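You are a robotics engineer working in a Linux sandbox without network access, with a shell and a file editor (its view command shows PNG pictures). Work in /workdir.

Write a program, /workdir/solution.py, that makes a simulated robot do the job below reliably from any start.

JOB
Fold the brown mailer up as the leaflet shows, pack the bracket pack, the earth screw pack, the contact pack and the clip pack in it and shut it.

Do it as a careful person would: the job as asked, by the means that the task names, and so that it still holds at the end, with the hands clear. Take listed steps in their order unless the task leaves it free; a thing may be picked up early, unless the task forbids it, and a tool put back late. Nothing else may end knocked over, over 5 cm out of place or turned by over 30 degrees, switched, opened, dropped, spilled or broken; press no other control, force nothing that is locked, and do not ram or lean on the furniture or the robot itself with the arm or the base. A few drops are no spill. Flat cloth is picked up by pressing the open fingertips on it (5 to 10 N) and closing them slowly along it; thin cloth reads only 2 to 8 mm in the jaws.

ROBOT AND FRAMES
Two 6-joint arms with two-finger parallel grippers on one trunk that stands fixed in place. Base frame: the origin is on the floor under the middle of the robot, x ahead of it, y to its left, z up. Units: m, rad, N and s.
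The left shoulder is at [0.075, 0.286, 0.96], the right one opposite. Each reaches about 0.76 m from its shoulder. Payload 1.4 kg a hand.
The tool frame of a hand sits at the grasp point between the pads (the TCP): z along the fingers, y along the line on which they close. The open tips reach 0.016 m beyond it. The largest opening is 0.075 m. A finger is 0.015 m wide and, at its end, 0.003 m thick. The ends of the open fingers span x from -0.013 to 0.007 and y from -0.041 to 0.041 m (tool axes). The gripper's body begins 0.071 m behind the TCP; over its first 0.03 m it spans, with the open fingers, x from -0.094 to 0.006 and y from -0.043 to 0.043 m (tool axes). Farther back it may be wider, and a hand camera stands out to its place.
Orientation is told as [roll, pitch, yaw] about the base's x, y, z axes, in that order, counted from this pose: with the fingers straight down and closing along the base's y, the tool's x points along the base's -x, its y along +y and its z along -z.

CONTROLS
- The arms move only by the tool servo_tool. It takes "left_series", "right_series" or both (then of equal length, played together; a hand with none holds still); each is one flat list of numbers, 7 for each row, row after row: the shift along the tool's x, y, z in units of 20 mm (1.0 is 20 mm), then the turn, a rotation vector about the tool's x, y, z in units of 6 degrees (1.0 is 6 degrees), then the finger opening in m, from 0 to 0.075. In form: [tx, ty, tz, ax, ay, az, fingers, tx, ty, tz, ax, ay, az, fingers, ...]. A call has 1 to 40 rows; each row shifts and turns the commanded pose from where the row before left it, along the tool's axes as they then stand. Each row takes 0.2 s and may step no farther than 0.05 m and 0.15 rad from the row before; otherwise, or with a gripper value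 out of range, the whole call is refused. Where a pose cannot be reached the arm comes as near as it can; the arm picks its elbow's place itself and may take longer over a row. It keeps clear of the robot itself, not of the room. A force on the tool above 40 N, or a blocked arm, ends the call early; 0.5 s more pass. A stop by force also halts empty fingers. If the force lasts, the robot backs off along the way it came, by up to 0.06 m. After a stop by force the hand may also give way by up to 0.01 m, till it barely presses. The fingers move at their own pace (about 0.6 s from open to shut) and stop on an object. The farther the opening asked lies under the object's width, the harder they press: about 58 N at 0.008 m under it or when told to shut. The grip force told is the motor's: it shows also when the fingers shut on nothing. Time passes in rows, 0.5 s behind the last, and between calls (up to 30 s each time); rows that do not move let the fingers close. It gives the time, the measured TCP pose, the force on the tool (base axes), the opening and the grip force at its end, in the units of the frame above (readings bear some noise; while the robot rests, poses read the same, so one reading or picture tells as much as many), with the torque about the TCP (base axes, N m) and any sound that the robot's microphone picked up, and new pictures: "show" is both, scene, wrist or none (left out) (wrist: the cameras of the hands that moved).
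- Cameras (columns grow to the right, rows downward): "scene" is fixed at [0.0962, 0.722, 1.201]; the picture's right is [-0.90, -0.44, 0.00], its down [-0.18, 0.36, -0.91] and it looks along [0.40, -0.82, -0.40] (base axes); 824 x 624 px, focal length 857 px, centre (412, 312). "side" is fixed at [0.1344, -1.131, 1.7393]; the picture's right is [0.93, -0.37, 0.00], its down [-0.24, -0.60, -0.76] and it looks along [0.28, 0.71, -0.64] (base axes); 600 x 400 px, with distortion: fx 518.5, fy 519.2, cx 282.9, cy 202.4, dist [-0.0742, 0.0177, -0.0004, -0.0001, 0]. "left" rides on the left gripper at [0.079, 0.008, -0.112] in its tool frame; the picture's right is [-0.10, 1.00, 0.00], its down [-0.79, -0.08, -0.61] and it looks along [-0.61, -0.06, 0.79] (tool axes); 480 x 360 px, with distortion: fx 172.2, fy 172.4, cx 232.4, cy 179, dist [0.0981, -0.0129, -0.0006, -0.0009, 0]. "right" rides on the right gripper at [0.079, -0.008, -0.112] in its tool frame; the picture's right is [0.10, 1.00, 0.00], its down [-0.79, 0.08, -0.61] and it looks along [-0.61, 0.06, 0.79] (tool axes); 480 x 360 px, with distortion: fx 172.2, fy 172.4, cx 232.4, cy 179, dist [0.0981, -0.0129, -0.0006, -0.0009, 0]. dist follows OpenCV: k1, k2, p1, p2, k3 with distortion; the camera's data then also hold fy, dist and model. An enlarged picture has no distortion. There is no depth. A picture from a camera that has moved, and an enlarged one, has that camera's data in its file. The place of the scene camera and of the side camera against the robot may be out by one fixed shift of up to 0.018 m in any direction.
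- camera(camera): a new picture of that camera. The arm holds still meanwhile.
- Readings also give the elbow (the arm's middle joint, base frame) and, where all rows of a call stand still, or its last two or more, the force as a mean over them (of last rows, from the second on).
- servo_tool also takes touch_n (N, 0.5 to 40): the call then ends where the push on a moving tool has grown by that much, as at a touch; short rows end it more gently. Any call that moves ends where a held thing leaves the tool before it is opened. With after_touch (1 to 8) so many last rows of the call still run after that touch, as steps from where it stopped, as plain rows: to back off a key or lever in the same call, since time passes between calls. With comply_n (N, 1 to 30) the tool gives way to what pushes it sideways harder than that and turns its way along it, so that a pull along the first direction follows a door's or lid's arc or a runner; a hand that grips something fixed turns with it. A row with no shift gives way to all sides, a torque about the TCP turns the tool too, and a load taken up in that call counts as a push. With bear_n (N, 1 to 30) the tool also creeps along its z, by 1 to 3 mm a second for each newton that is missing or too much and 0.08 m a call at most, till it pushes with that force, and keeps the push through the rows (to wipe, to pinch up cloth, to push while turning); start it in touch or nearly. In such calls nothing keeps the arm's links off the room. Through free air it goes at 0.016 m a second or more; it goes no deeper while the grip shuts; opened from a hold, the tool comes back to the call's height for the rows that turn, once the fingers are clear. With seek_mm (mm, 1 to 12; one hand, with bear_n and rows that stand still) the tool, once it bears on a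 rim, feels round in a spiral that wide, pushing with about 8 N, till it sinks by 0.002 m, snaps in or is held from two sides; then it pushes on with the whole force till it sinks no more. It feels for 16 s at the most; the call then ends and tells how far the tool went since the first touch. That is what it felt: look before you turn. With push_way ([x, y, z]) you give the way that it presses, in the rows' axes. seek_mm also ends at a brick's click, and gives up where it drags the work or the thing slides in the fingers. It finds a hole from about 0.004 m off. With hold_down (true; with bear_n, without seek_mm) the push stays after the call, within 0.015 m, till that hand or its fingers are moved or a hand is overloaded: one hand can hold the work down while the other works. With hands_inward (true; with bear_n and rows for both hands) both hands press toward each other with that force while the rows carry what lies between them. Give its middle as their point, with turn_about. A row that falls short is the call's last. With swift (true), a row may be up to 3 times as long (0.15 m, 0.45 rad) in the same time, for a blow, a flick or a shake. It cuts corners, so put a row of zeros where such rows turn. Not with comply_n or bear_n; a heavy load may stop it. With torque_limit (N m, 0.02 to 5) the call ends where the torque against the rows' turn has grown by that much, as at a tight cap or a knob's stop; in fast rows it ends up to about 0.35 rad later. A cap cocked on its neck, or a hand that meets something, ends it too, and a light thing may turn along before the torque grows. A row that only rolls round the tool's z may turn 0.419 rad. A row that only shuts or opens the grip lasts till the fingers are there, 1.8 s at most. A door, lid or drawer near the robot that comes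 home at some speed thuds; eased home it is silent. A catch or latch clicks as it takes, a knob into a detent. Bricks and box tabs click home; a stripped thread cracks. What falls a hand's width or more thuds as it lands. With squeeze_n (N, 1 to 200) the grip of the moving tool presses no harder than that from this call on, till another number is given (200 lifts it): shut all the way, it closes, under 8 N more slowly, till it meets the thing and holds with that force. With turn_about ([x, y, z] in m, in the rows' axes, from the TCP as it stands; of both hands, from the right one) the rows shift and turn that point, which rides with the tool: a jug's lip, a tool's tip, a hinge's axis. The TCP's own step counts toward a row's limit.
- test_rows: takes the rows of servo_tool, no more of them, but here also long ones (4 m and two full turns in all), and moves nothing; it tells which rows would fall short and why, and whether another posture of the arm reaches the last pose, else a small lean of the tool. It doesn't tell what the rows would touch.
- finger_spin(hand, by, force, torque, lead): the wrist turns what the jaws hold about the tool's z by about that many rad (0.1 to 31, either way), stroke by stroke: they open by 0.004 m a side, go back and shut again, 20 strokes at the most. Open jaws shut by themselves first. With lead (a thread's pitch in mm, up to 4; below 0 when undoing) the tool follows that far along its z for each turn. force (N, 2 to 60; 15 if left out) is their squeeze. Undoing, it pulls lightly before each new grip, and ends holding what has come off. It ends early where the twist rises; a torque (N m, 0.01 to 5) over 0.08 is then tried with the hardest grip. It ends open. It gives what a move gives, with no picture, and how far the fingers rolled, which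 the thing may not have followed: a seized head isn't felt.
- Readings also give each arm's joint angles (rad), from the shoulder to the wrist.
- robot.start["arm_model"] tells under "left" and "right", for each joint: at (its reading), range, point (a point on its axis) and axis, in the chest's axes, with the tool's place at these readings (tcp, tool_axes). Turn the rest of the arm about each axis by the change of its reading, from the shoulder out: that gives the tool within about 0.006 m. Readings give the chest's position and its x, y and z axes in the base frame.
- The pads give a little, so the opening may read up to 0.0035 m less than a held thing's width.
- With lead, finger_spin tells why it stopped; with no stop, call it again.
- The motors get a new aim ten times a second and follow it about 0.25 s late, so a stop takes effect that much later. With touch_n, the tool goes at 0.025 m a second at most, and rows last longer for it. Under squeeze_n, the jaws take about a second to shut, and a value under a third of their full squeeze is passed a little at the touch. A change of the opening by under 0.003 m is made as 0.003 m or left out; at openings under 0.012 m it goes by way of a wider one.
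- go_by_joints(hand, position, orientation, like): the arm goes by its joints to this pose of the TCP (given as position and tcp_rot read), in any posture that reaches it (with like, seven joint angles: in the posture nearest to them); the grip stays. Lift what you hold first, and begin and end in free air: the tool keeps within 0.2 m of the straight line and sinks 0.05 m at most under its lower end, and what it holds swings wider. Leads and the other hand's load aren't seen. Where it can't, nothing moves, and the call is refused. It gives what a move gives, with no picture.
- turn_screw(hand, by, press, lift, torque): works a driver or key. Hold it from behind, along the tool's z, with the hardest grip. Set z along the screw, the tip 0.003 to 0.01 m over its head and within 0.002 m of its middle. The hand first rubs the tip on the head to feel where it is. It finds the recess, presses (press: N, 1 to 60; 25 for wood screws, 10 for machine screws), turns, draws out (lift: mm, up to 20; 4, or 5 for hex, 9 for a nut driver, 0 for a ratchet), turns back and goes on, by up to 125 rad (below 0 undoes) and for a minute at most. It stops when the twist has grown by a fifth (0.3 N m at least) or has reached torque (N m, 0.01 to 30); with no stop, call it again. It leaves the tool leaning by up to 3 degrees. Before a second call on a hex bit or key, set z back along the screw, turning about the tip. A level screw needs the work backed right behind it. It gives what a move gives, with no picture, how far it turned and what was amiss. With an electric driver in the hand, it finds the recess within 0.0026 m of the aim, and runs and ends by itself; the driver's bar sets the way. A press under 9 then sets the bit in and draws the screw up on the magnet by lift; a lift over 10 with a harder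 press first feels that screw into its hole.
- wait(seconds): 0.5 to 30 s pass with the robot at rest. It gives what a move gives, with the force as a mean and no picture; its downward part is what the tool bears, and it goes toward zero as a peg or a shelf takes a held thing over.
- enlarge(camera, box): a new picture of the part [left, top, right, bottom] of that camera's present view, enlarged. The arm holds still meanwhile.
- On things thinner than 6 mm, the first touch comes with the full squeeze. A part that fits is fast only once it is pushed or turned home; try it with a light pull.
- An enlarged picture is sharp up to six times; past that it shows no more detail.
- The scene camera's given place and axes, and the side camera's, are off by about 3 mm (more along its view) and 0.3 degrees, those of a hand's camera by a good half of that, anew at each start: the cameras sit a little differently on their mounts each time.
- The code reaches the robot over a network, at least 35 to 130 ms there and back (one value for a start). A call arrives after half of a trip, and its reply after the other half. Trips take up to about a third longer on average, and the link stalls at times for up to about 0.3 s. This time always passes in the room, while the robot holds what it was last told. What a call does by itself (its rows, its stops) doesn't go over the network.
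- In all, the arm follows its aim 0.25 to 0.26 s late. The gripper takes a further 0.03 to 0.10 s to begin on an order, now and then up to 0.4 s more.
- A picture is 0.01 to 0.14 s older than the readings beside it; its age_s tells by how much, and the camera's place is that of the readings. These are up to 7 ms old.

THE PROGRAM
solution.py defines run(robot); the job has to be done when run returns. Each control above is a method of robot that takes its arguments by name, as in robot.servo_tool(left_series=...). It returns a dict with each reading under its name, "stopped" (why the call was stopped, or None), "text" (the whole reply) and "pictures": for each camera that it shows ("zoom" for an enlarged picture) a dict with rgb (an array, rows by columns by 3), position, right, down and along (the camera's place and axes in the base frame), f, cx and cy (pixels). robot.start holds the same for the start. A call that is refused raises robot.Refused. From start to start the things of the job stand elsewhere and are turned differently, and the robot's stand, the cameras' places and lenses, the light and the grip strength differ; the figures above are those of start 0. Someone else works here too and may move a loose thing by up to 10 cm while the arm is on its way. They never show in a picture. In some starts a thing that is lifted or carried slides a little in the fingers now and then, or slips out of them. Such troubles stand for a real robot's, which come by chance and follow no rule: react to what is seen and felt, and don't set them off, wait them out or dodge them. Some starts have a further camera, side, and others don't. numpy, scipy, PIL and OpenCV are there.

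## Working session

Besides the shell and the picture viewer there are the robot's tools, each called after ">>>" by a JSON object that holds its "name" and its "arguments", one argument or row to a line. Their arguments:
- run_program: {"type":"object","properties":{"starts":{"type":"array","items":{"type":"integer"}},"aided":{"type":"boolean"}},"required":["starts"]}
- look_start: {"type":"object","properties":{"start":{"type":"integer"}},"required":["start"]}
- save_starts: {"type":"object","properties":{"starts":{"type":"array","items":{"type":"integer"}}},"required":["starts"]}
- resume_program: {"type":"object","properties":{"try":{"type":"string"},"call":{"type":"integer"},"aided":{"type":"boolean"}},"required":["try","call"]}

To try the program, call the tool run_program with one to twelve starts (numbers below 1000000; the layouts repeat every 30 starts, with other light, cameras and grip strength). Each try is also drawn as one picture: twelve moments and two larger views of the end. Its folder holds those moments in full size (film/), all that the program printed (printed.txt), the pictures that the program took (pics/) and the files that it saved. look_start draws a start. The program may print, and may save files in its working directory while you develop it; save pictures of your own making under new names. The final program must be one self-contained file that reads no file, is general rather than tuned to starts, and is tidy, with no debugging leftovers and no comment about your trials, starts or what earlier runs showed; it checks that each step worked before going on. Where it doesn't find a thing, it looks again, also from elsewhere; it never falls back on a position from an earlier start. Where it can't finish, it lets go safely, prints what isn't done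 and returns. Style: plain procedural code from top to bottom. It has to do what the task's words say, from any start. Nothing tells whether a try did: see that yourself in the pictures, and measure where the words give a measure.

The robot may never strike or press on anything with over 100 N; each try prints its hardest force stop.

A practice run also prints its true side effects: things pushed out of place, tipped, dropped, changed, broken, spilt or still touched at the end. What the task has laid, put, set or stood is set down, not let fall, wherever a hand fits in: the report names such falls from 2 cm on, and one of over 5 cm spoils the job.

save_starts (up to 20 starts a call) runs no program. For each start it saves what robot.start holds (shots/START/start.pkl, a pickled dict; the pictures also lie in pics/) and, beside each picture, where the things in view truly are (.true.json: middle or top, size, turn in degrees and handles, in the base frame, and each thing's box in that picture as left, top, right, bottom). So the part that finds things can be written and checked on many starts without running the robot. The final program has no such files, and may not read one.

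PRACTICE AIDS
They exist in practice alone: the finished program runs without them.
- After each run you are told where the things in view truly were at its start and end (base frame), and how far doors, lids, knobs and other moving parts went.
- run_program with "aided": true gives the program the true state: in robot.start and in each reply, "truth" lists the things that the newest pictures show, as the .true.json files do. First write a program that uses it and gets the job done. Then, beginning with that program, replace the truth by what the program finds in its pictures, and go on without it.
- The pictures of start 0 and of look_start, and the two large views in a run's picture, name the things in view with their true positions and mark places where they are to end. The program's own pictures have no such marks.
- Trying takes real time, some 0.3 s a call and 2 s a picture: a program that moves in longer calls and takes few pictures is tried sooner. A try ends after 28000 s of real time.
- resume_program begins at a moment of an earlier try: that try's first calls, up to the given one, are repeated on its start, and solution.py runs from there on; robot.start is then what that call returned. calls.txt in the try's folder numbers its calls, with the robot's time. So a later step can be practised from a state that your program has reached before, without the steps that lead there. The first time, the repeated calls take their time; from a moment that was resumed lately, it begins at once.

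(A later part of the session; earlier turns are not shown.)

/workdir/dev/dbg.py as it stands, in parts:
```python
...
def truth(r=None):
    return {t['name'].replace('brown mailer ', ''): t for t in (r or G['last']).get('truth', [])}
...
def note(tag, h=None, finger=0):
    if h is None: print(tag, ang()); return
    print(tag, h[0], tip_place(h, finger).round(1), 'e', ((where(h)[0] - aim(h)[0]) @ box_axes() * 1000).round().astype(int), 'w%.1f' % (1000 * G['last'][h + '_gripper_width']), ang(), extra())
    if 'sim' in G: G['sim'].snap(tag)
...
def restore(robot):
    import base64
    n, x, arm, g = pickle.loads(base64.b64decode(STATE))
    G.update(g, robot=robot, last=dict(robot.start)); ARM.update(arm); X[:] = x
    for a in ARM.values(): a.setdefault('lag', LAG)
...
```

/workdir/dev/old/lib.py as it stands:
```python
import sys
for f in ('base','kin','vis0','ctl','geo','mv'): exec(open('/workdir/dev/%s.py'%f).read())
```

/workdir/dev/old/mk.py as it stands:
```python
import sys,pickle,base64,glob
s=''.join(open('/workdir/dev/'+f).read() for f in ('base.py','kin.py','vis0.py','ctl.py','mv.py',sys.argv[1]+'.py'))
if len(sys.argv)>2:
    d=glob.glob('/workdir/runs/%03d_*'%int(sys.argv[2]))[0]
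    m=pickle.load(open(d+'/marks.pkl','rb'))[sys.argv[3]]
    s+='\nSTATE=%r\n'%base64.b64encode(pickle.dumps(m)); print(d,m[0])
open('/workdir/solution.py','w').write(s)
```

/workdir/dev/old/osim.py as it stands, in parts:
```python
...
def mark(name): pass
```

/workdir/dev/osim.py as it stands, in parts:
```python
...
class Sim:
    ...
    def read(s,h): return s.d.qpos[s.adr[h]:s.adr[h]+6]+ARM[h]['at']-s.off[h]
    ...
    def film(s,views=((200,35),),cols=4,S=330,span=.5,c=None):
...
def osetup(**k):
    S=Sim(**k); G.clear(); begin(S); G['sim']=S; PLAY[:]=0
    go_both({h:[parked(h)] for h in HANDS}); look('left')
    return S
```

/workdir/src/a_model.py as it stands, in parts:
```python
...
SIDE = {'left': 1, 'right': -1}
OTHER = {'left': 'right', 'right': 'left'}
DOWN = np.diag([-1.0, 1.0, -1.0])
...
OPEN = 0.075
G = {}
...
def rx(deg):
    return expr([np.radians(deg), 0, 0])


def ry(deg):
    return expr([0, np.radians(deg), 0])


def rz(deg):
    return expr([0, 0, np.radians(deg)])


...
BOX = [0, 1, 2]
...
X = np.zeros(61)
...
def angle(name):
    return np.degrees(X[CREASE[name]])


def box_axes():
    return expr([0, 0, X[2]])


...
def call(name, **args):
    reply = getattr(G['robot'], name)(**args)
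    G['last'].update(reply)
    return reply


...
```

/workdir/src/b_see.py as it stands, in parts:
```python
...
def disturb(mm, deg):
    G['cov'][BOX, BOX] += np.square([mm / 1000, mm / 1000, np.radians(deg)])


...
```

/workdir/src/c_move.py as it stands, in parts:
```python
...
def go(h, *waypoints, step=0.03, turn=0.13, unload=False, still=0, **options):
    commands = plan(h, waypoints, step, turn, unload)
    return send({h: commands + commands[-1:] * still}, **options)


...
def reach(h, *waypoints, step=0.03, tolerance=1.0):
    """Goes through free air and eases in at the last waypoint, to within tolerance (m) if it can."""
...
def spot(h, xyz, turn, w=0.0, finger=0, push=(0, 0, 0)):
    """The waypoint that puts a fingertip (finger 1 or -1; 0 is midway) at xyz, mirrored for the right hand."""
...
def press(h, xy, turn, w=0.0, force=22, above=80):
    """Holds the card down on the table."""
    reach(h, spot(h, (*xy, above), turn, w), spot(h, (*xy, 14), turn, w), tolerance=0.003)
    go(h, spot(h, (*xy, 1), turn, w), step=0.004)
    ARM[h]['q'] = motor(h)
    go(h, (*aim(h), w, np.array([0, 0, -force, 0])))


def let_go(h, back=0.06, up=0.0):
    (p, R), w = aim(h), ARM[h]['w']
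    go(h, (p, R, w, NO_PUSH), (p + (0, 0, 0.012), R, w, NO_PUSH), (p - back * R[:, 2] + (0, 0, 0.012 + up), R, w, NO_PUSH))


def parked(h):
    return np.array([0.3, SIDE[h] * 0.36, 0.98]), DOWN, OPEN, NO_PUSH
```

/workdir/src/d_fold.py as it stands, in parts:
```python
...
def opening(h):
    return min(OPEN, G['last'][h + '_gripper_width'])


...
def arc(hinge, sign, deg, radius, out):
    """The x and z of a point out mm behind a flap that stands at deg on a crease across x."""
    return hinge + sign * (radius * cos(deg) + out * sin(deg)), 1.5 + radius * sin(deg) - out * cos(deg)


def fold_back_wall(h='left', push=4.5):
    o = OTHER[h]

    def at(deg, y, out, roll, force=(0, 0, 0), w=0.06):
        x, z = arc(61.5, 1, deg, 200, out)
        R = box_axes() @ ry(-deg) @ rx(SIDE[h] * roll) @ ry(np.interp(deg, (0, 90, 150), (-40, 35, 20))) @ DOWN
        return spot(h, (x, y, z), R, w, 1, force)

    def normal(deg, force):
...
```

```bash
cd /workdir; cat src/b_see.py; cat dev/dbg.py dev/mk.py dev/lib.py
```

```text
# ---------------------------------------------------------------- seeing

FINGER = [[(x, y, z) for x in (-9, 6) for y in (-2, 6) for z in (17,)] + [(x, y, -12) for x in (-30, 7) for y in (-2, 12)],
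          [(x, y, -12) for x in (-30, 7) for y in (-2, 12)] + [(x, y, -47) for x in (-60, 8) for y in (-2, 27)],
          [(x, y, -47) for x in (-60, 8) for y in (-2, 27)] + [(x, y, -72) for x in (-96, 8) for y in (-40, 32)]]


def project(view, points):
    """Pixels of points given in the camera's own axes."""
    return points[..., :2] / np.maximum(points[..., 2:], 0.005) * view['f'] + view['centre']


def fill(mask, pixels):
    hull = cv2.convexHull(np.clip(pixels, -4000, 4000).astype(np.float32))
    cv2.fillConvexPoly(mask, np.round(hull * 4).astype(np.int32), 1, shift=2)


def sample(image, pixels):
    flat = pixels.reshape(-1, pixels.shape[-2], 2).astype(np.float32)
    return cv2.remap(image, flat[..., 0], flat[..., 1], cv2.INTER_LINEAR).reshape(pixels.shape[:-1])


def camera_pose(view, x):
    h = view['hand']
    if h is None:
        return view['place']
    p, R = true_pose(h, view['q'], x)
    e = x[FIRST[h]:]
    return p + R @ (view['mount'][0] + e[9:12]), R @ view['mount'][1] @ expr(e[12:15])


def robot_mask(view):
    """The pixels that the robot's own hands and forearms may cover."""
    mask = np.zeros(view['rgb'].shape[:2], np.uint8)
    c, C = camera_pose(view, X)
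    ball = np.array([(x, y, z) for x in (-1, 0, 1) for y in (-1, 0, 1) for z in (-1, 0, 1) if x or y or z])
    ball = ball / np.linalg.norm(ball, axis=1)[:, None]
    for h in HANDS:
        q = motor(h)
        p, R = true_pose(h, q)
        half = 500 * G['last'][h + '_gripper_width']
        parts = [p + np.add(piece, (0, half, 0)) * (1, g, 1) / 1000 @ R.T for piece in FINGER for g in (1, -1)]
        parts.append(p + np.array([(x, y, z) for x in (-96, 10) for y in (-50, 50) for z in (-70, -112)]) / 1000 @ R.T)
        if h != view['hand']:
            joints = fk(h, q, True)[3]
            wrist, lens = p + R @ (-0.044, 0, -0.17), p + R @ (0.086, 0, -0.12)
            for a, b, r in ((wrist, lens, 0.03), (wrist, joints[3], 0.07), (joints[3], joints[2], 0.06), (joints[2], joints[1], 0.06)):
                parts.append(np.vstack([a + r * ball, b + r * ball]))
        for part in parts:
            inside = (part - c) @ C
            if (inside[:, 2] > 0.005).sum() > 2:
                fill(mask, project(view, inside[inside[:, 2] > 0.005]))
    return cv2.dilate(mask, np.ones((5, 5), np.uint8)) > 0


def make_view(pic, h):
    """A picture without distortion or colour cast, with a map of what is card (+1) and what is not (-1)."""
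    f, centre = np.array([pic['f'], pic.get('fy') or pic['f']]), np.array([pic['cx'], pic['cy']]) - 0.5
    rgb = pic['rgb'].astype(np.float32)
    if pic.get('dist') is not None:
        rgb = cv2.undistort(rgb, np.array([[f[0], 0, centre[0]], [0, f[1], centre[1]], [0, 0, 1]]), np.array(pic['dist']))
    some = rgb[::3, ::3].reshape(-1, 3)
    total = some.sum(1) + 1
    warmth = (some[:, 0] - some[:, 2]) / total
    white = (total > np.percentile(total, 55)) & (some.max(1) < 250)
    white &= warmth < np.percentile(warmth[white], 8) + 0.04
    rgb /= np.median(some[white], 0)
    place = np.array(pic['position'], float), square([pic['right'], pic['down'], pic['along']])
    view = dict(rgb=rgb, f=f, centre=centre, hand=h, place=place)
    if h:
        p, R = read(h)
        view.update(q=motor(h), mount=((place[0] - p) @ R, R.T @ place[1]))
    smooth = cv2.GaussianBlur(rgb, (0, 0), 0.8)
    light = smooth.mean(2)
    warmth = (smooth[..., 0] - smooth[..., 2]) / (light + 0.05)
    card = np.clip((warmth - 0.25) / 0.1, -1, 1)
    view['hidden'] = robot_mask(view)
    card[(light < 0.12) | (warmth > 1.15) | (view['hidden'] & (card < 0.9))] = 0
    view.update(card=card, brown=rgb[..., 0] - rgb[..., 2], light=np.log(light + 0.05))
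    return view


def outline_points():
    """Points along the cut edges and creases: panel number, place, tangent and outward normal (m)."""
    rows = []
    for k, (_, _, _, outline) in enumerate(PANELS.values()):
        corners = np.array(outline, float)
        for a, b in zip(corners, np.roll(corners, -1, 0)):
            length = np.linalg.norm(b - a)
            t = (b - a) / length
            n = np.array([t[1], -t[0]])
            n *= np.sign(n @ (a - corners.mean(0)))
            count = int(length / 5) if length > 9 else 0
            rows += [(k, *(a + t * (2 + (length - 4) * (i + 0.5) / count)) / 1000, 0, *t, 0, *n, 0) for i in range(count)]
    rows = np.array(rows)
    return rows[:, 0].astype(int), rows[:, 1:4], rows[:, 4:7], rows[:, 7:]


EDGE_PANEL, EDGE_POINT, EDGE_ALONG, EDGE_OUT = outline_points()
SLABS = [np.array([(x, y, z) for x, y in p[3] for z in (-1.5, 1.5)]) / 1000 for p in PANELS.values()]


def panels_in(view, x):
    """Rotation and shift of each panel in the camera's axes."""
    c, C = camera_pose(view, x)
    poses = frames(x).values()
    return np.array([C.T @ R for R, _ in poses]), np.array([(t - c) @ C for _, t in poses])


def silhouette(view, x):
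    mask = np.zeros(view['card'].shape, np.uint8)
    for slab, R, t in zip(SLABS, *panels_in(view, x)):
        points = slab @ R.T + t
        if points[:, 2].max() > 0.02:
            fill(mask, project(view, points))
    return mask


def edge_pixels(view, x, panel, points):
    R, t = panels_in(view, x)
    inside = np.einsum('nij,nj->ni', R[panel], points) + t[panel]
    return project(view, inside), inside[:, 2]


def find_edges(view, x, reach):
    """Where the mailer's silhouette is seen, within reach pixels of where x puts it."""
    R, t = panels_in(view, x)
    facing = -np.sign((R[:, :, 2] * t).sum(1))
    points = EDGE_POINT + np.outer(facing[EDGE_PANEL], (0, 0, 0.0015))
    uv, depth = edge_pixels(view, x, EDGE_PANEL, points)
    along, out = (edge_pixels(view, x, EDGE_PANEL, points + 0.001 * d)[0] - uv for d in (EDGE_ALONG, EDGE_OUT))
    normal = along[:, ::-1] * (1, -1) / (np.linalg.norm(along, axis=1)[:, None] + 1e-9)
    normal *= np.sign((normal * out).sum(1))[:, None]
    steps = np.arange(-reach - 4, reach + 4.1, 0.5)
    line = uv[:, None] + steps[:, None] * normal[:, None]
    model = sample(silhouette(view, x).astype(np.float32), uv[:, None] + np.array([-2, 4, 7])[:, None] * normal[:, None])
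    expected = (depth > 0.03) & (model[:, 0] > 0.5) & (model[:, 1:].max(1) < 0.5)
    card, brown = sample(view['card'], line), sample(view['brown'], line)
    span = max(6, reach)
    sums = np.cumsum(np.pad(card, ((0, 0), (span + 1, span))), 1)
    n = len(steps)
    split = (2 * sums[:, span:span + n] - sums[:, :n] - sums[:, 2 * span:2 * span + n]) / (2 * span)
    i = np.arange(len(uv))
    j = 8 + (split - 0.1 * (steps / reach) ** 2)[:, 8:-8].argmax(1)
    near = j[:, None] + np.arange(-6, 4)
    drop = brown[i[:, None], near - 2] - brown[i[:, None], near + 2]
    weight = np.maximum(drop - 0.5 * drop.max(1)[:, None], 0) + 1e-9
    offset = (steps[near] * weight).sum(1) / weight.sum(1)
    clear = sample(view['hidden'].astype(np.float32), line)[i[:, None], j[:, None] + np.arange(-2, 8)].max(1) < 0.5
    found = expected & clear & (split[i, j] > 0.6)
    expected &= np.abs(card[:, n // 2 - 8:n // 2 + 9]).mean(1) > 0.6
    return EDGE_PANEL[found], points[found], normal[found], (uv + offset[:, None] * normal)[found], expected.sum()


def fit(view, x, reaches):
    """Refines x on the silhouette. Gives x, its covariance and the share of the visible outline that it explains."""
    h = view['hand']
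    free = list(range(19)) + list(range(FIRST[h], FIRST[h] + 21))
    prior = np.linalg.inv(G['cov'])
    x = x.copy()
    for reach in reaches:
        panel, points, normal, target, expected = find_edges(view, x, reach)
        if len(panel) < 12:
            return x, G['cov'], 0
        miss = ((edge_pixels(view, x, panel, points)[0] - target) * normal).sum(1)
        J = np.zeros((len(miss), len(x)))
        for k in free:
            nudged = x.copy()
            nudged[k] += 1e-5
            J[:, k] = (((edge_pixels(view, nudged, panel, points)[0] - target) * normal).sum(1) - miss) / 1e-5
        step = np.zeros(len(x))
        for scale in (1.0, 0.5, 0.3, 0.3):
            weight = 1 / (1 + ((miss + J @ step) / (scale * reach)) ** 2) ** 2 / (0.4 * reach) ** 2
            H = prior + J.T @ (J * weight[:, None])
            step = np.linalg.solve(H, prior @ (X - x) - J.T @ (weight * miss))
        x += step
    return x, np.linalg.inv(H), (np.abs(miss + J @ step) < 1.5).sum() / max(expected, len(miss))


def forget(indices, sigma, value=None):
    """Drops what is known of these parts of the estimate."""
    G['cov'][indices, :] = G['cov'][:, indices] = 0
    G['cov'][indices, indices] = np.square(sigma)
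    if value is not None:
        X[indices] = value


def disturb(mm, deg):
    G['cov'][BOX, BOX] += np.square([mm / 1000, mm / 1000, np.radians(deg)])


def expect(name, deg, sigma):
    forget([CREASE[name]], np.radians(sigma), np.radians(deg))


def overlap(view, x):
    return float(view['card'][silhouette(view, x) > 0].sum())


def study(view):
    """Updates the estimate from one wrist picture; tells whether the picture fits it."""
    slack = list(range(FIRST[view['hand']] + 15, FIRST[view['hand']] + 21))
    forget(slack, ARM_SIGMA[15:], 0)
    x, cov, share = fit(view, X, (30, 22, 15, 10, 6, 4, 3, 3))
    G['share'] = share
    if share < 0.5:
        return False
    X[:], G['cov'] = x, cov
    return True


def look(h):
    return study(make_view(call('camera', camera=h)['pictures'][h], h))
# dev helpers (not in the final program)
import pickle, os, copy
np.set_printoptions(precision=4, suppress=True, linewidth=170)
def overlay(view, x=None, scale=2):
    x = X if x is None else x
    im = np.clip(view['rgb'][..., ::-1] * 200, 0, 255).astype(np.uint8); im[view['hidden'], 0] = 160
    im = cv2.resize(im, None, fx=scale, fy=scale, interpolation=cv2.INTER_CUBIC)
    uv, d = edge_pixels(view, x, EDGE_PANEL, EDGE_POINT)
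    for u in uv[d > .03]: cv2.circle(im, tuple(int(v) for v in np.clip((u + .5) * scale, -99, 9999)), 1, (0, 0, 255), -1)
    for u in find_edges(view, x, 3)[3]: cv2.circle(im, tuple(int(v) for v in (u + .5) * scale), 1, (0, 255, 0), -1)
    return im
def sheet(ims, cols, path='/tmp/l.png', width=None):
    ims = list(ims); ims += [ims[0] * 0] * (-len(ims) % cols)
    im = np.vstack([np.hstack(ims[i:i + cols]) for i in range(0, len(ims), cols)])
    if width: im = cv2.resize(im, None, fx=width / im.shape[1], fy=width / im.shape[1], interpolation=cv2.INTER_AREA)
    cv2.imwrite(path, im)
def truth(r=None):
    return {t['name'].replace('brown mailer ', ''): t for t in (r or G['last']).get('truth', [])}
def true_box(r=None):
    m = truth(r)['brown mailer']
    return np.array([*m['centre'][:2], np.radians((m['yaw'] + 270) % 360 - 180)])
def short_name(n):
    return ''.join(w[:1] if i < len(n.split()) - 1 else w[:2] for i, w in enumerate(n.split()))
def ang(r=None):
    T = truth(r); m = T.get('brown mailer', {})
    return ' '.join(short_name(n) + '=%.0f' % t['now'] for n, t in sorted(T.items()) if 'now' in t and abs(t['now']) > G.get('min', 1.5)) + (' | %.0f %.0f %.0f a%.0f t%.0f' % (*(np.array(m['centre']) * 1000 - [0, 0, 741]), m['yaw'] + 90, m['tilt']) if m else '')
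def note(tag, h=None, finger=0):
    if h is None: print(tag, ang()); return
    print(tag, h[0], tip_place(h, finger).round(1), 'e', ((where(h)[0] - aim(h)[0]) @ box_axes() * 1000).round().astype(int), 'w%.1f' % (1000 * G['last'][h + '_gripper_width']), ang(), extra())
    if 'sim' in G: G['sim'].snap(tag)
def extra():
    s = ''
    if G.get('short', 0) > 1e-3: s += ' SHORT %.0f' % (G['short'] * 1000)
    if G.get('stop'): s += ' STOP ' + ' '.join(l for l in G['stop'].split('\n') if not l.startswith(('left_', 'right_', 't:', 'chest', 'truth')))[:150]
    if G.get('sound'): s += ' SOUND ' + G['sound']
    G['short'] = 0; G['stop'] = G['sound'] = None
    return s + (' :: ' + G['sim'].news() if 'sim' in G else '')
_call = call
def call(name, **k):
    r = _call(name, **k); G['n'] = G.get('n', 0) + 1
    for l in r['text'].split('\n'):
        if 'sound' in l.lower() or 'click' in l.lower() or 'thud' in l.lower(): G['sound'] = (G.get('sound') or '') + l[:120]
    for t in r.get('truth', []): G.setdefault('T', {})[t['name'].replace('brown mailer ', '')] = t
    return r
_look = look
def look(h, *a, **k):
    if 'sim' in G:
        X[:3] = true_box()
        for n, t in truth().items():
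            if n in CREASE: X[CREASE[n]] = np.radians(t['now'])
        return True
    p0 = to_box(where(h)[0]); before = copy.deepcopy((X, G['cov'], ARM))
    ok = _look(h, *a, **k); T = truth()
    G.setdefault('shots', []).append((h, before, {k: v for k, v in G['last'].items() if k != 'arm_model'}, G['n']))
    print(' look#%d' % (len(G['shots']) - 1), h[0], ok, '%.2f' % G['share'], 'moved', (to_box(where(h)[0]) - p0).round(1), ' '.join('%s=%.0f/%s' % (short_name(n), angle(n), '%.0f' % T[n]['now'] if n in T else '?') for n in CREASE if abs(angle(n)) > 2 or abs(T.get(n, {}).get('now', 0)) > 2))
    return ok
SKIP = ('robot', 'last', 'marks', 'sim', 'shots')
def mark(name):
    if 'sim' in G: return
    G.setdefault('marks', {})[name] = copy.deepcopy((G['n'], X, ARM, {k: v for k, v in G.items() if k not in SKIP}))
    pickle.dump(G['marks'], open('marks.pkl', 'wb')); print('MARK', name, G['n'])
def restore(robot):
    import base64
    n, x, arm, g = pickle.loads(base64.b64decode(STATE))
    G.update(g, robot=robot, last=dict(robot.start)); ARM.update(arm); X[:] = x
    for a in ARM.values(): a.setdefault('lag', LAG)
def dump():
    if 'sim' not in G: pickle.dump(G.get('shots', []), open('shots.pkl', 'wb'))
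def now(name): return G['T'][name]['now']
def aided_setup(robot):
    begin(robot); X[:3] = true_box(robot.start); G['n'] = 0
    go_both({h: [parked(h)] for h in HANDS})
    for h in ('right', 'left'):
        for xyz, turn in (((-20, 60, 130), (0, -10, -30)), ((0, 150, 100), (-25, 0, 0)), ((-40, 30, 90), (-10, 15, -80)), ((100, 60, 100), (0, -35, -10))):
            reach(h, spot(h, xyz, turn, OPEN)); look(h)
        go(h, parked(h))
import sys,pickle,base64,glob
s=''.join(open(f).read() for f in sorted(glob.glob('/workdir/src/[a-y]_*.py'))+['/workdir/dev/dbg.py','/workdir/dev/'+sys.argv[1]+'.py'])
if len(sys.argv)>2:
    d=(glob.glob('/workdir/runs/%03d_*'%int(sys.argv[2])) if sys.argv[2].isdigit() else glob.glob('/workdir/runs/'+sys.argv[2]))[0]
    m=pickle.load(open(d+'/marks.pkl','rb'))[sys.argv[3]]
    s+='\nSTATE=%r\n'%base64.b64encode(pickle.dumps(m)); print(d,m[0])
open('/workdir/solution.py','w').write(s)
import sys,glob
for f in sorted(glob.glob('/workdir/src/[a-y]_*.py'))+['/workdir/dev/dbg.py','/workdir/dev/geo.py']: exec(compile(open(f).read(),f,'exec'))
```

```bash
cd /workdir; cat dev/osim.py dev/geo.py; cat dev/e13.py dev/e15.py; cat /tmp/t.py /tmp/r.py
```

```text
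# offline physics stand-in for the robot (dev only); exec after lib.py
import mujoco, copy
START0=pickle.load(open('/workdir/shots/20/start.pkl','rb'))
KP=STIFFNESS; BAND=LAG
def panels():
    Pn={'base':(None,None,None,0,rect(-61.5,61.5,-103.2,103.2)),
        'front wall':('base',(-61.5,0),(0,1,0),200,rect(-124.6,-63,-100,100)),
        'back wall':('base',(61.5,0),(0,-1,0),200,rect(63,124.6,-100,100)),
        'lid':('back wall',(124.6,0),(0,-1,0),185,rect(126,244.2,-92.3,92.3)),
        'tuck flap':('lid',(244.2,0),(0,-1,0),174,[(245.5,-87),(282,-87),(301,-76),(304,-65),(304,65),(301,76),(282,87),(245.5,87)])}
    for n,g in (('left',1),('right',-1)):
        m=lambda L,sx=1:[(sx*x,g*y) for x,y in L]
        ear=[(65.5,101),(122.5,101),(121,134),(106.5,156.8),(69,156.8),(65.5,153)]
        Pn[n+' front ear']=('front wall',(0,g*100),(g,0,0),57,m(ear,-1)); Pn[n+' back ear']=('back wall',(0,g*100),(g,0,0),57,m(ear))
        Pn[n+' outer wall']=('base',(0,g*103.2),(g,0,0),127,m(rect(-63.5,63.5,104.5,166.3)))
        Pn[n+' wall top']=(n+' outer wall',(0,g*166.3),(g,0,0),119,m(rect(-59.5,59.5,166.3,173)))
        Pn[n+' inner wall']=(n+' wall top',(0,g*173),(g,0,0),119,m([(-59.5,173),(59.5,173),(56,233.5),(-56,233.5)]))
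        Pn[n+' lid wing']=('lid',(0,g*92.2),(g,0,0),111,m([(127,93),(131,106),(141,120),(158,133.5),(180,146),(220.5,146),(238.5,93)]))
    return Pn
OPANELS=panels()
def model(box=(0.42,0,0),mu=0.8,packs=()):
    meshes=[]; V=lambda a:' '.join('%.5f'%x for x in np.ravel(a))
    def mesh(p,name,cls):
        meshes.append('<mesh name="%s" vertex="%s"/>'%(name,V(p))); return '<geom name="%s" mesh="%s" class="%s"/>'%(name,name,cls)
    arms=''
    for h in ('left','right'):
        a=ARM[h]; L,F=links(h); prev=np.zeros(3); s=''
        for k in range(6):
            c=a['point'][k]
            s+='<body name="%s%d" pos="%s" gravcomp="1"><inertial pos="0 0 0" mass="%g" diaginertia=".002 .002 .002"/><joint name="%s%d" axis="%s" armature="%g" damping="%g" frictionloss="%g" solimpfriction=".99 .999 .001" solreffriction=".005 1"/>'%(h,k,V(c-prev),[.1,1.,1.,.5,.4,.6][k],h,k,V(a['axis'][k]),.03 if k<3 else .005,6 if k<3 else 1.0,KP[k]*BAND[k]); prev=c
            for i,p in enumerate(L.get(k,[])): s+=mesh(p-c,'%s.l%d.%d'%(h[0],k,i),'arm')
        for sd,ps in F.items():
            s+='<body name="%sf%d" gravcomp="1"><inertial pos="0 0 0" mass=".05" diaginertia="1e-4 1e-4 1e-4"/><joint name="%sf%d" type="slide" axis="%s" armature="1" damping="60" range="0 .0375" solreflimit=".005 1"/>'%(h,sd,h,sd,V(sd*a['R'][:,1]))
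            for i,p in enumerate(ps): s+=mesh(p-prev,'%s.f%+d.%d'%(h[0],sd,i),'arm')
            s+='</body>'
        arms+=s+'</body>'*6
    def panel(n,o):
        par,c,ax,L,poly=OPANELS[n]; c=np.array([*(c or (0,0)),0])/1000
        s='<body name="%s" pos="%s">'%(n,V(c-o))
        s+='<joint name="%s" axis="%s" range="-1.5 3.1" armature="2e-5" damping="%g" frictionloss="%g" stiffness="1"/>'%(n,V(ax),L*2e-5,L*2.5e-5) if par else '<freejoint/>'
        s+=mesh(np.array([(x,y,z) for x,y in poly for z in (-1.45,1.45)])/1000-c,n,'card')
        return s+''.join(panel(k,c) for k in OPANELS if OPANELS[k][0]==n)+'</body>'
    b=panel('base',np.zeros(3))
    b=b.replace('<body name="base" pos="0.00000 0.00000 0.00000">','<body name="base" pos="%g %g .7415" euler="0 0 %g">'%(box[0],box[1],np.radians(box[2])))
    pk=''.join('<body name="%s" pos="%s" euler="0 0 %g"><freejoint/><geom name="%s" type="box" size="%s" class="card" density="500"/></body>'%(n,V([x,y,.74+sz[2]/2000]),np.radians(a),n,V(np.array(sz)/2000)) for n,sz,x,y,a in packs)
    eq=''.join('<joint joint1="%sf1" joint2="%sf-1" solref=".005 1"/>'%(h,h) for h in ARM)
    return mujoco.MjModel.from_xml_string('''<mujoco><compiler angle="radian"/><option timestep=".002" integrator="implicitfast" cone="elliptic" impratio="10"/>
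<default><geom solref=".005 1" solimp=".98 .999 .001"/><default class="arm"><geom type="mesh" contype="2" conaffinity="1" friction="%g"/></default><default class="card"><geom type="mesh" contype="1" conaffinity="1" friction=".35" density="170"/></default></default>
<asset>%s</asset><worldbody><geom name="table" type="plane" size="1 1 1" pos="0 0 .74" friction=".35"/><geom name="slab" type="box" size=".125 .45 .03" pos=".035 0 .85" contype="0" conaffinity="0"/>%s%s%s</worldbody><equality>%s</equality></mujoco>'''%(mu,''.join(meshes),arms,b,pk,eq))
class Kin:
    def __init__(s,m):
        s.m=m; s.d=mujoco.MjData(m); nm=[m.geom(i).name for i in range(m.ngeom)]; s.nm=nm
        s.g={h:[i for i,n in enumerate(nm) if n.startswith(h[0]+'.')] for h in ARM}; s.slab=nm.index('slab')
        s.adr={h:m.joint(h+'0').qposadr[0] for h in ARM}; s.cards=[nm.index(n) for n in OPANELS]
    def put(s,h,q,w):
        s.d.qpos[s.adr[h]:s.adr[h]+6]=q-ARM[h]['at']; s.d.qpos[s.adr[h]+6:s.adr[h]+8]=w/2
    def dist(s,A,B,mx=0.08):
        m,d=s.m,s.d; A=np.array(A); B=np.array(B)
        lo=np.linalg.norm(d.geom_xpos[A][:,None]-d.geom_xpos[B],axis=2)-m.geom_rbound[A][:,None]-m.geom_rbound[B]; best=(mx,None,None)
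        for k in np.argsort(lo,axis=None):
            i,j=divmod(k,len(B))
            if lo[i,j]>best[0]: break
            x=mujoco.mj_geomDistance(m,d,A[i],B[j],mx,None)
            if x==0: x=mujoco.mj_geomDistance(m,d,B[j],A[i],mx*1.7,None)
            if x==0: continue
            if x<best[0]: best=(x,s.nm[A[i]],s.nm[B[j]])
        return best
    def gaps(s):
        mujoco.mj_kinematics(s.m,s.d)
        return s.dist(s.g['left'],s.g['right']), min(s.dist([i for i in s.g[h] if '.l1' not in s.nm[i]],[s.slab]) for h in ARM)
class Sim:
    def __init__(s,box=(0.42,0,0),mu=0.8,packs=(),keep=0.55,stiff=1.0,off=None,folds=None):
        load_arms(START0); s.m=m=model(box,mu,packs); s.d=d=mujoco.MjData(m); s.K=Kin(m); s.keep=keep
        s.hn=[n for n in OPANELS if OPANELS[n][0]]; s.j=np.array([m.joint(n).id for n in s.hn]); s.qa=m.jnt_qposadr[s.j]
        s.ty=np.array([OPANELS[n][3] for n in s.hn])*1e-3*stiff; s.top=np.zeros(len(s.j)); s.rest=np.zeros(len(s.j))
        s.off=off or {h:np.zeros(6) for h in ARM}; s.packs=[p[0] for p in packs]
        s.q={h:ARM[h]['at'].copy() for h in ARM}; s.aim={h:s.q[h].copy() for h in ARM}; s.cmd={h:fk(h,s.q[h]) for h in ARM}
        s.w={h:.075 for h in ARM}; s.wa=dict(s.w); s.sq={h:58. for h in ARM}
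        s.adr=s.K.adr; s.dof={h:m.joint(h+'0').dofadr[0] for h in ARM}
        for h in ARM: d.qpos[s.adr[h]+6:s.adr[h]+8]=.0375; d.qpos[s.adr[h]:s.adr[h]+6]=s.off[h]
        for n,a in (folds or {}).items():
            i=s.hn.index(n); s.rest[i]=d.qpos[s.qa[i]]=np.radians(a); s.top[i]=np.radians(a/keep+9.5)
        s.touch={}; s.warn={}; s.frames=[]; s.peak=np.zeros(len(s.j)); s.crease(); mujoco.mj_forward(m,d)
        s.start=dict(s.reply(),arm_model=START0['arm_model']); s.start['chest position']=START0['chest position']
    def crease(s):
        th=s.d.qpos[s.qa]; y=np.radians(9.5); s.top=np.maximum(s.top,np.abs(th)); rng=y+(1-s.keep)*np.maximum(s.top-y,0)
        s.rest=np.clip(s.rest,th-rng,th+np.minimum(rng,np.radians(28))); s.peak=np.maximum(s.peak,th)
        s.m.qpos_spring[s.qa]=s.rest; s.m.jnt_stiffness[s.j]=s.ty*(1+.25*np.exp(-np.maximum(s.top-y,0)/.3))/rng
    def read(s,h): return s.d.qpos[s.adr[h]:s.adr[h]+6]+ARM[h]['at']-s.off[h]
    def run(s,T,q1=None):
        m,d=s.m,s.d; n=int(round(T/.004)); q0=dict(s.q)
        for i in range(n):
            for h in ARM:
                if q1 and h in q1: s.q[h]=q0[h]+(q1[h]-q0[h])*(i+1)/n
                s.aim[h]+=(s.q[h]-s.aim[h])*.035; k=s.dof[h]
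                d.qfrc_applied[k:k+6]=KP*(s.aim[h]-s.read(h))
                w=2*d.qpos[s.adr[h]+6]; s.wa[h]+=np.clip(s.w[h]-(.008 if s.w[h]==0 else 0)-s.wa[h],-5e-4,5e-4)
                d.qfrc_applied[k+6:k+8]=np.clip((s.wa[h]-w)*7000,-s.sq[h],40)
            s.crease(); mujoco.mj_step(m,d,2)
            if i%10==0:
                f=np.zeros(6); tot={}
                for c in range(d.ncon):
                    a,b=(s.K.nm[g] for g in d.contact.geom[c])
                    if a[1]=='.' or b[1]=='.' or (a in s.packs)!=(b in s.packs) and 'table' not in (a,b):
                        mujoco.mj_contactForce(m,d,c,f); k=tuple(sorted((a,b),key=lambda x:x[1]!='.')); tot[k]=tot.get(k,0)+f[0]
                for k,v in tot.items():
                    if v>.15: s.touch[k]=max(s.touch.get(k,0),v)
    def reply(s,**k):
        r=dict(stopped=None,text='',pictures={},t=s.d.time,**k)
        for h in ARM:
            q=s.read(h); p,R=fk(h,q); J=fk(h,q,True)[2]
            r[h+'_position']=list(p); r[h+'_tcp_rot']=list(Rotation.from_matrix(R@DOWN).as_euler('xyz')); r[h+'_joint angles']=list(np.insert(q,2,0))
            r[h+'_gripper_width']=max(0,2*s.d.qpos[s.adr[h]+6]); r[h+'_contact_force']=''
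        b=s.d.body('base'); R=b.xmat.reshape(3,3)
        r['truth']=[dict(name='brown mailer',centre=np.round(b.xpos,4).tolist(),yaw=round(float(np.degrees(np.arctan2(R[1,0],R[0,0]))-90),1),tilt=round(float(np.degrees(np.arccos(min(1,R[2,2])))),1))]
        r['truth']+=[dict(name='brown mailer '+n,now=float(np.degrees(s.d.qpos[a])),centre=s.d.body(n).xipos.tolist()) for n,a in zip(s.hn,s.qa)]
        for n in s.packs: R=s.d.body(n).xmat.reshape(3,3); r['truth'].append(dict(name=n,centre=np.round(s.d.body(n).xpos,4).tolist(),yaw=float(np.degrees(np.arctan2(R[1,0],R[0,0])))))
        return r
    def servo_tool(s,left_series=None,right_series=None,squeeze_n=None,**k):
        rows={h:np.reshape(x,(-1,7)) for h,x in (('left',left_series),('right',right_series)) if x is not None}
        for h in rows:
            if squeeze_n: s.sq[h]=min(58,squeeze_n)
        for i in range(len(next(iter(rows.values())))):
            q1={}
            for h,x in rows.items():
                p,R=s.cmd[h]; s.cmd[h]=(p+R@x[i,:3]*.02,R@expr(x[i,3:6]*np.radians(6))); s.w[h]=x[i,6]
                q1[h],e=ik(h,*s.cmd[h],s.q[h])
                if e>1e-3: s.warn['reach '+h]=max(s.warn.get('reach '+h,0),round(e*1000))
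            s.run(.2,q1)
            for h in ARM: s.K.put(h,s.read(h)+s.off[h],2*s.d.qpos[s.adr[h]+6])
            for x,a,b in s.K.gaps():
                if x<.015 and x!=0: s.warn[a+'/'+b]=min(s.warn.get(a+'/'+b,99),round(x*1000))
        s.run(.56); return s.reply()
    def wait(s,seconds): s.run(min(seconds,1)); return s.reply()
    def camera(s,**k): return s.reply()
    enlarge=camera
    def news(s):
        t=' '.join('%s>%s:%.0f'%(a,''.join(w[0] for w in b.split()) if ' ' in b else b,v) for (a,b),v in sorted(s.touch.items())); w=dict(s.warn); s.touch={}; s.warn={}
        return t+(' WARN %s'%w if w else '')
    def snap(s,tag=''):
        m,d=s.m,s.d; P=[]
        for i,n in enumerate(s.K.nm):
            if n=='table': continue
            if m.geom_type[i]==7: k=m.geom_dataid[i]; v=m.mesh_vert[m.mesh_vertadr[k]:m.mesh_vertadr[k]+m.mesh_vertnum[k]]
            else: v=boxp(*[(-x,x) for x in m.geom_size[i]])
            P.append((n,v@d.geom_xmat[i].reshape(3,3).T+d.geom_xpos[i]))
        s.frames.append((tag,P))
    def film(s,views=((200,35),),cols=4,S=330,span=.5,c=None):
        ims=[]
        for tag,P in s.frames:
          for az,el in views:
            a,e=np.radians([az,el]); f=np.array([np.cos(e)*np.cos(a),np.cos(e)*np.sin(a),np.sin(e)]); r=np.array([-np.sin(a),np.cos(a),0]); u=np.cross(f,r)
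            im=np.full((S,S,3),240,np.uint8); o=np.array(c if c is not None else dict(P)['base'].mean(0)+[0,0,.08])
            for n,v in sorted(P,key=lambda x:x[1].mean(0)@f if x[0]!='base' else -9):
                if n=='slab' or '.l1' in n: continue
                H=(cv2.convexHull(np.float32(np.c_[(v-o)@r,-(v-o)@u]*S/span+S/2))*8).astype(np.int32); ov=im.copy()
                col=(200,120,120) if n[:2]=='l.' else (120,170,120) if n[:2]=='r.' else (110,170,215) if n in OPANELS else (90,90,230)
                cv2.fillConvexPoly(ov,H,col,cv2.LINE_AA,3); im=cv2.addWeighted(ov,.6,im,.4,0); cv2.polylines(im,[H],True,(30,30,30),1,cv2.LINE_AA,3)
            cv2.putText(im,str(tag),(3,14),0,.5,(0,0,200),1); ims.append(im)
        ims+=[ims[0]*0]*(-len(ims)%cols)
        cv2.imwrite('/tmp/l.png',np.vstack([np.hstack(ims[i:i+cols]) for i in range(0,len(ims),cols)]))
def osetup(**k):
    S=Sim(**k); G.clear(); begin(S); G['sim']=S; PLAY[:]=0
    go_both({h:[parked(h)] for h in HANDS}); look('left')
    return S
# offline convex model of the arms (dev only)
import numpy as np, itertools
def boxp(x,y,z): return np.array(list(itertools.product(x,y,z)),float)
def cyl(a,b,r,n=10):
    a,b=np.array(a,float),np.array(b,float); d=(b-a)/np.linalg.norm(b-a); u=np.cross(d,[.3,.5,.8]); u/=np.linalg.norm(u); v=np.cross(d,u)
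    c=[r*(np.cos(t)*u+np.sin(t)*v) for t in np.arange(n)*2*np.pi/n]
    return np.vstack([a+c,b+c])
# finger (+y side), tool frame mm, inner face at y=0
GFINGER=[np.vstack([boxp((-5,4),(0,3),(15,)),boxp((-8,4),(0,3.5),(12,)),boxp((-18,5),(0,6),(0,))]),
        np.vstack([boxp((-18,5),(0,6),(0,)),boxp((-57,6),(2,17),(-47,))]),
        np.vstack([boxp((-57,6),(2,17),(-47,)),boxp((-94,6),(3,28),(-63,-70))])]
def hand_parts(g):
    c=np.array([86,8*g,-123]); Rc=np.array([[-.1*g,1,0],[-.79,-.08*g,-.61],[-.61,-.06*g,.79]])
    return [boxp((-94,6),(-46,46),(-71,-91)), cyl((-44,0,-91),(-44,0,-137),29), boxp((-90,-70),(-14,14),(-91,-111)),
            boxp((-20,80),(8*g-4,8*g+4),(-127,-119)), boxp((-12,12),(-12,12),(-12,12))@Rc+c]
def link_frames(h,q):
    """transform of each link from the arm_model pose"""
    a=ARM[h]; R=np.eye(3); t=np.zeros(3); out=[]
    for w,c,d in zip(a['axis'],a['point'],q-a['at']):
        Q=expr(w*d); t=t+R@(c-Q@c); R=R@Q; out.append((R,t))
    return out
def links(h):
    """convex pieces per link in world at the arm_model pose"""
    a=ARM[h]; P=a['point']; A=a['axis']; g=1 if h=='left' else -1
    T=lambda v: v/1000@a['R'].T+a['tcp']
    z=a['R'][:,2]; o=T(np.array([-44,0,0.])); n=A[4]
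    j5=o+z*((P[4]-o)@z); n=n*np.sign((P[4]-j5)@n)
    mid=lambda p: p-A[1]*((p-P[0])@A[1])
    e,w=mid(P[2]),mid(P[3]); s=mid(P[1])
    L={1:[cyl(s,e,.036)],2:[cyl(e,w,.036),cyl(e-A[1]*.04,e+A[1]*.04,.04)],
       3:[cyl(w-A[1]*.035,w+A[1]*.035,.032),cyl(w,j5+(w-j5)*.55,.033),cyl(j5+n*.030-z*.005,j5+n*.090-z*.005,.034)],
       4:[cyl(T(np.array([-44,0,-137.])),T(np.array([-44,0,-198.])),.03)],5:[T(p) for p in hand_parts(g)]}
    return L,{s_:[T(p*[1,s_,1]) for p in GFINGER] for s_ in (1,-1)}
def pieces(h,q,w):
    L,F=ARM[h].setdefault('geo',None) or links(h); ARM[h]['geo']=(L,F)
    fr=link_frames(h,q); out=[]
    for k,ps in L.items(): out+=[(k,p@fr[k][0].T+fr[k][1]) for p in ps]
    for s,ps in F.items(): out+=[(6+i,(p+s*w/2*ARM[h]['R'][:,1])@fr[5][0].T+fr[5][1]) for i,p in enumerate(ps)]
    return out
def run(robot):
    aided_setup(robot); mark('cal'); G['min']=0.9
    h='left'
    for i in range(6):
        pinch_fold(h,'front wall',(-61.5,65),(-1,0),(-22,0,-90),-1,40 if angle('front wall')>40 else 44)
        expect('front wall',now('front wall'),3); disturb(3,1); look(h); mark('f%d'%i); dump()
def run(robot):
    restore(robot); G['min']=1.5
    go(  'left', parked('left'))
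    fold_back_wall('left'); 
    expect('back wall',75,10); expect('lid',0,3); disturb(5,2)
    for h in HANDS:
        reach(h,spot(h,(-60,200,150),(-25,-25,-30),OPEN)); look(h)
    mark('back'); dump()
exec(open('/workdir/dev/lib.py').read()); exec(open('/workdir/dev/osim.py').read())
S=osetup(box=(.40,.02,0),mu=float(sys.argv[1]),folds={'front wall':83})
fold_back_wall()
S.frames=S.frames[1::2]
S.film(((200,25),),4,400,.7)
exec(open('/workdir/dev/lib.py').read())
st=pickle.load(open('/workdir/shots/20/start.pkl','rb'))
class Rb: start=st
begin(Rb)
h='left'; lo,hi=ARM[h]['range'].T; lo=lo.copy(); lo[2]=.3
def pose(deg,psi,r=205):
    x,z=arc(61.5,1,deg,r,0)
    return spot(h,(x,62,z),box_axes()@ry(-deg)@rz(psi)@rx(-90)@DOWN,0)
rng=np.random.default_rng(0)
def best(p,R):
    b=(-1,None)
    for q0 in ([0,1.2,1.2,0,.3,0],[0,1.2,1.5,-1,.4,1],[.3,.3,2.3,0,.8,0],[.8,.3,2.6,0,1.2,-1]):
        q,e=ik(h,p,R,np.array(q0,float))
        m=min((q-lo).min(),(hi-q).min()) if e<1e-3 else -1
        if m>b[0]: b=(m,q)
    return b
for box in ((.39,0,0),(.37,-.03,10),(.39,0,20),(.39,-.04,20),(.39,0,30),(.42,0,30)):
  X[:3]=box[0],box[1],np.radians(box[2]); print(box, 'psi', list(range(20,-81,-10)))
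  for deg in (20,30,45,60,90,120,145):
    print('  %3d'%deg,' '.join('%4.2f'%m if m>0 else '  . ' for m in (best(*pose(deg,psi)[:2])[0] for psi in range(20,-81,-10))))
```

View /workdir/start0/pics/000_scene.png

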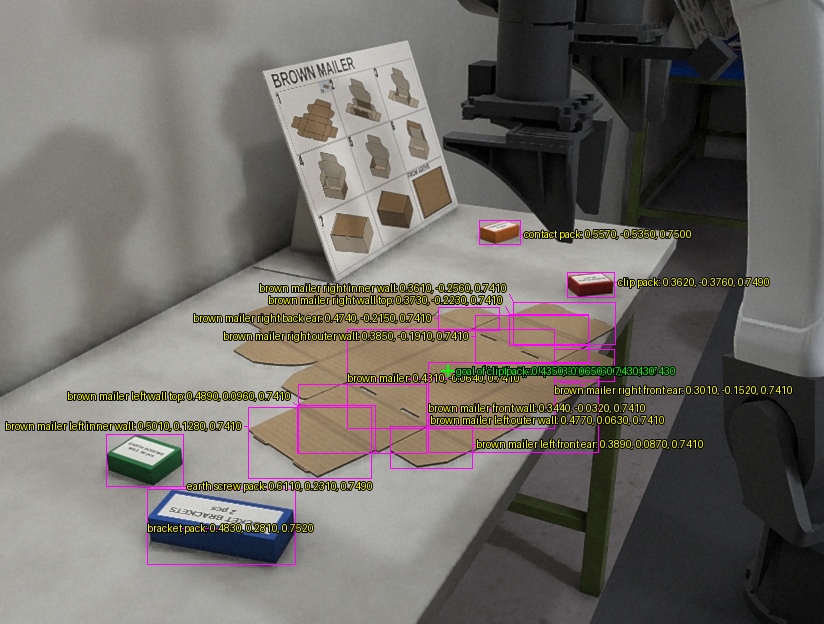

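```bash
cd /workdir; python - <<'EOF'
s=open('src/d_fold.py').read()
i=s.index('def fold_back_wall')
s=s[:i]+'''def on_front_wall(h, z, w, tilt=0.0, lift=0.0, y=0.0):
    """The waypoint that has the standing front wall between the fingers, turned by tilt degrees about its foot."""
    deg = angle('front wall') - tilt
    x, z = arc(-61.5, -1, deg, z, 0)
    return spot(h, (x, y, z + lift), box_axes() @ ry(deg - 90) @ rx(SIDE[h] * -10) @ rz(SIDE[h] * -90) @ DOWN, w)


def take_front_wall(h):
    reach(h, on_front_wall(h, 130, 0.04), on_front_wall(h, 80, 0.04))
    reach(h, on_front_wall(h, 22, 0.04), step=0.015, tolerance=0.002)
    go(h, on_front_wall(h, 22, 0), still=5, squeeze_n=25)
    note('grip', h)
    return 0.0005 < opening(h) < 0.008


def carry(h, x, y, yaw):
    """Slides the mailer, held by its front wall, to this place."""
    start, goal = X[BOX], np.array([x, y, np.radians(yaw)])
    path = []
    for share in np.linspace(0, 1, 7):
        X[BOX] = start + share * (goal - start)
        path.append(on_front_wall(h, 22, 0, 0, 2))
    reach(h, *path, step=0.015)
    disturb(3, 2)


def fold_back_wall(h='left', tilt=26, gap=0.016):
    o = OTHER[h]

    def fork(deg, y=62, w=gap, out=0):
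        x, z = arc(61.5, 1, deg, 205, out)
        psi = np.interp(deg, (45, 60, 90, 120, 145), (-3, -15, -40, -55, -60))
        return spot(h, (x, y, z), box_axes() @ ry(-deg) @ rz(SIDE[h] * psi) @ rx(SIDE[h] * -90) @ DOWN, w)

    go(o, *[on_front_wall(o, 22, 0, tilt * i / 4, 2) for i in range(1, 5)], turn=0.05)
    note('tilt', o)
    reach(h, spot(h, (200, 230, 200), (-45, -20, 0), OPEN), fork(27, 170, OPEN), fork(27, 110, OPEN))
    note('beside', h)
    go(h, fork(27, 62, OPEN), step=0.015)
    note('in', h)
    go(h, fork(28), still=2)
    note('fork', h)
    mark('fork')
    go(o, on_front_wall(o, 22, 0.04, tilt, 2), still=2, squeeze_n=200)
    go(o, on_front_wall(o, 110, 0.04, tilt, 2))
    note('free', h)
    turn = (-22, -10, 0)
    reach(o, spot(o, (-30, 200, 150), turn), spot(o, (20, 200, 70), turn))
    go(o, spot(o, (20, 200, 14), turn), step=0.01)
    press(o, (20, 200), turn, above=14)
    note('hold', o)
    for degs in ((40, 55), (70, 90), (105, 120), (135, 144, 150)):
        go(h, *[fork(deg) for deg in degs], step=0.025)
        note(degs[-1], h)
    call('wait', seconds=5)
    go(h, *[fork(deg) for deg in range(135, 85, -15)], fork(88, 62, OPEN), step=0.025)
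    note('back', h)
    go(h, fork(88, 150, OPEN), parked(h))
    note('done', h)
    let_go(o, 0.1)
'''
open('src/d_fold.py','w').write(s)
EOF
cat > /tmp/t.py <<'EOF'
exec(open('/workdir/dev/lib.py').read()); exec(open('/workdir/dev/osim.py').read())
S=osetup(box=(.40,.02,0),mu=float(sys.argv[1]),folds={'front wall':83})
take_front_wall('right'); carry('right',.39,-.04,25); note('carried','right')
fold_back_wall()
S.film(((200,25),),4,400,.8)
EOF
time python /tmp/t.py 0.6
```

```text
grip r [-63.1  -0.1  24. ] e [1 0 0] w2.7 fwa=83 | 401 20 0 a0 t0  :: r.f+1.0>fw:17 r.f+1.1>fw:9 r.f-1.0>fw:13 r.f-1.1>fw:13
carried r [-65.1   0.4  25.5] e [-1  0 -1] w2.7 fwa=82 | 389 -40 1 a25 t1  :: r.f+1.0>fw:17 r.f+1.1>fw:9 r.f-1.0>fw:13 r.f-1.1>fw:13
tilt r [-76.8   0.7  20.8] e [-3 -1 -2] w2.7 fwa=58 | 388 -42 1 a25 t0  :: r.f+1.0>fw:19 r.f+1.1>fw:13 r.f-1.0>fw:13 r.f-1.1>fw:13
beside l [244.1 110.   97.4] e [0 0 0] w75.0 fwa=58 | 388 -43 1 a24 t1  :: r.f+1.0>fw:19 r.f+1.1>fw:13 r.f-1.0>fw:13 r.f-1.1>fw:13
in l [244.   62.   97.9] e [0 0 0] w75.0 fwa=58 | 388 -43 1 a24 t1  :: r.f+1.0>fw:19 r.f+1.1>fw:13 r.f-1.0>fw:13 r.f-1.1>fw:13
fork l [242.5  61.9 101.1] e [0 0 0] w16.0 fwa=58 | 388 -43 1 a24 t1  :: r.f+1.0>fw:19 r.f+1.1>fw:13 r.f-1.0>fw:13 r.f-1.1>fw:13
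free l [242.6  61.9 101.1] e [0 0 0] w16.0 fwa=83 | 380 -46 0 a25 t0  :: r.f+1.0>fw:39 r.f+1.1>fw:18 r.f-1.0>fw:28 r.f-1.1>fw:29
hold r [ 20.3 199.6   4.1] e [ 0  0 -1] w0.0 fwa=83 | 380 -46 1 a25 t0  :: r.f-1.0>riw:35
55 l [179.2  61.9 173.6] e [0 0 0] w16.0 fwa=83 | 380 -47 1 a25 t0  :: r.f-1.0>riw:35
90 l [ 61.6  61.6 209.8] e [0 0 0] w16.0 fwa=83 | 380 -48 0 a25 t0  :: r.f-1.0>riw:35
120 l [-41.1  62.1 181.5] e [0 0 0] w16.0 fwa=83 | 380 -50 0 a25 t0  :: r.f-1.0>riw:35
150 l [-116.1   61.9  106.3] e [0 0 0] w16.0 fwa=83 | 380 -51 0 a25 t0  :: r.f-1.0>riw:35 WARN {'l.l5.0/slab': -7}
back l [ 68.7  62.1 209.5] e [0 0 0] w75.0 fwa=83 | 380 -54 1 a26 t0  :: r.f-1.0>riw:35 WARN {'l.l5.0/slab': -18}
done l [ 89.8 399.4 224.9] e [1 0 0] w75.0 fwa=83 | 381 -57 1 a26 t0  :: r.f-1.0>riw:35
real	0m6.312s
user	0m6.304s
sys	0m0.105s
```

```bash
cd /workdir; cat > dev/e16.py <<'EOF'
def run(robot):
    restore(robot); G['min']=1.5
    go('left', parked('left'))
    o='right'
    take_front_wall(o); mark('g')
    carry(o,.39,-.04,25); note('carried',o); mark('c')
    for t in (8,16,22,28,34,40,46):
        go(o,on_front_wall(o,22,0,t,2),turn=.05); note('tilt%d'%t,o); print(G['last']['right_tcp_rot'],G['last']['right_wrist_torque'])
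    call('camera',camera='scene')
    go(o,*[on_front_wall(o,22,0,t,2) for t in (30,15,0)],turn=.05); note('back',o)
    go(o,on_front_wall(o,22,.04),still=2,squeeze_n=200); go(o,on_front_wall(o,110,.04)); note('off',o)
    print(truth().get('brown mailer'))
EOF
cd dev; python mk.py e16 25 f4
```

```text
/workdir/runs/025_start20 130
```

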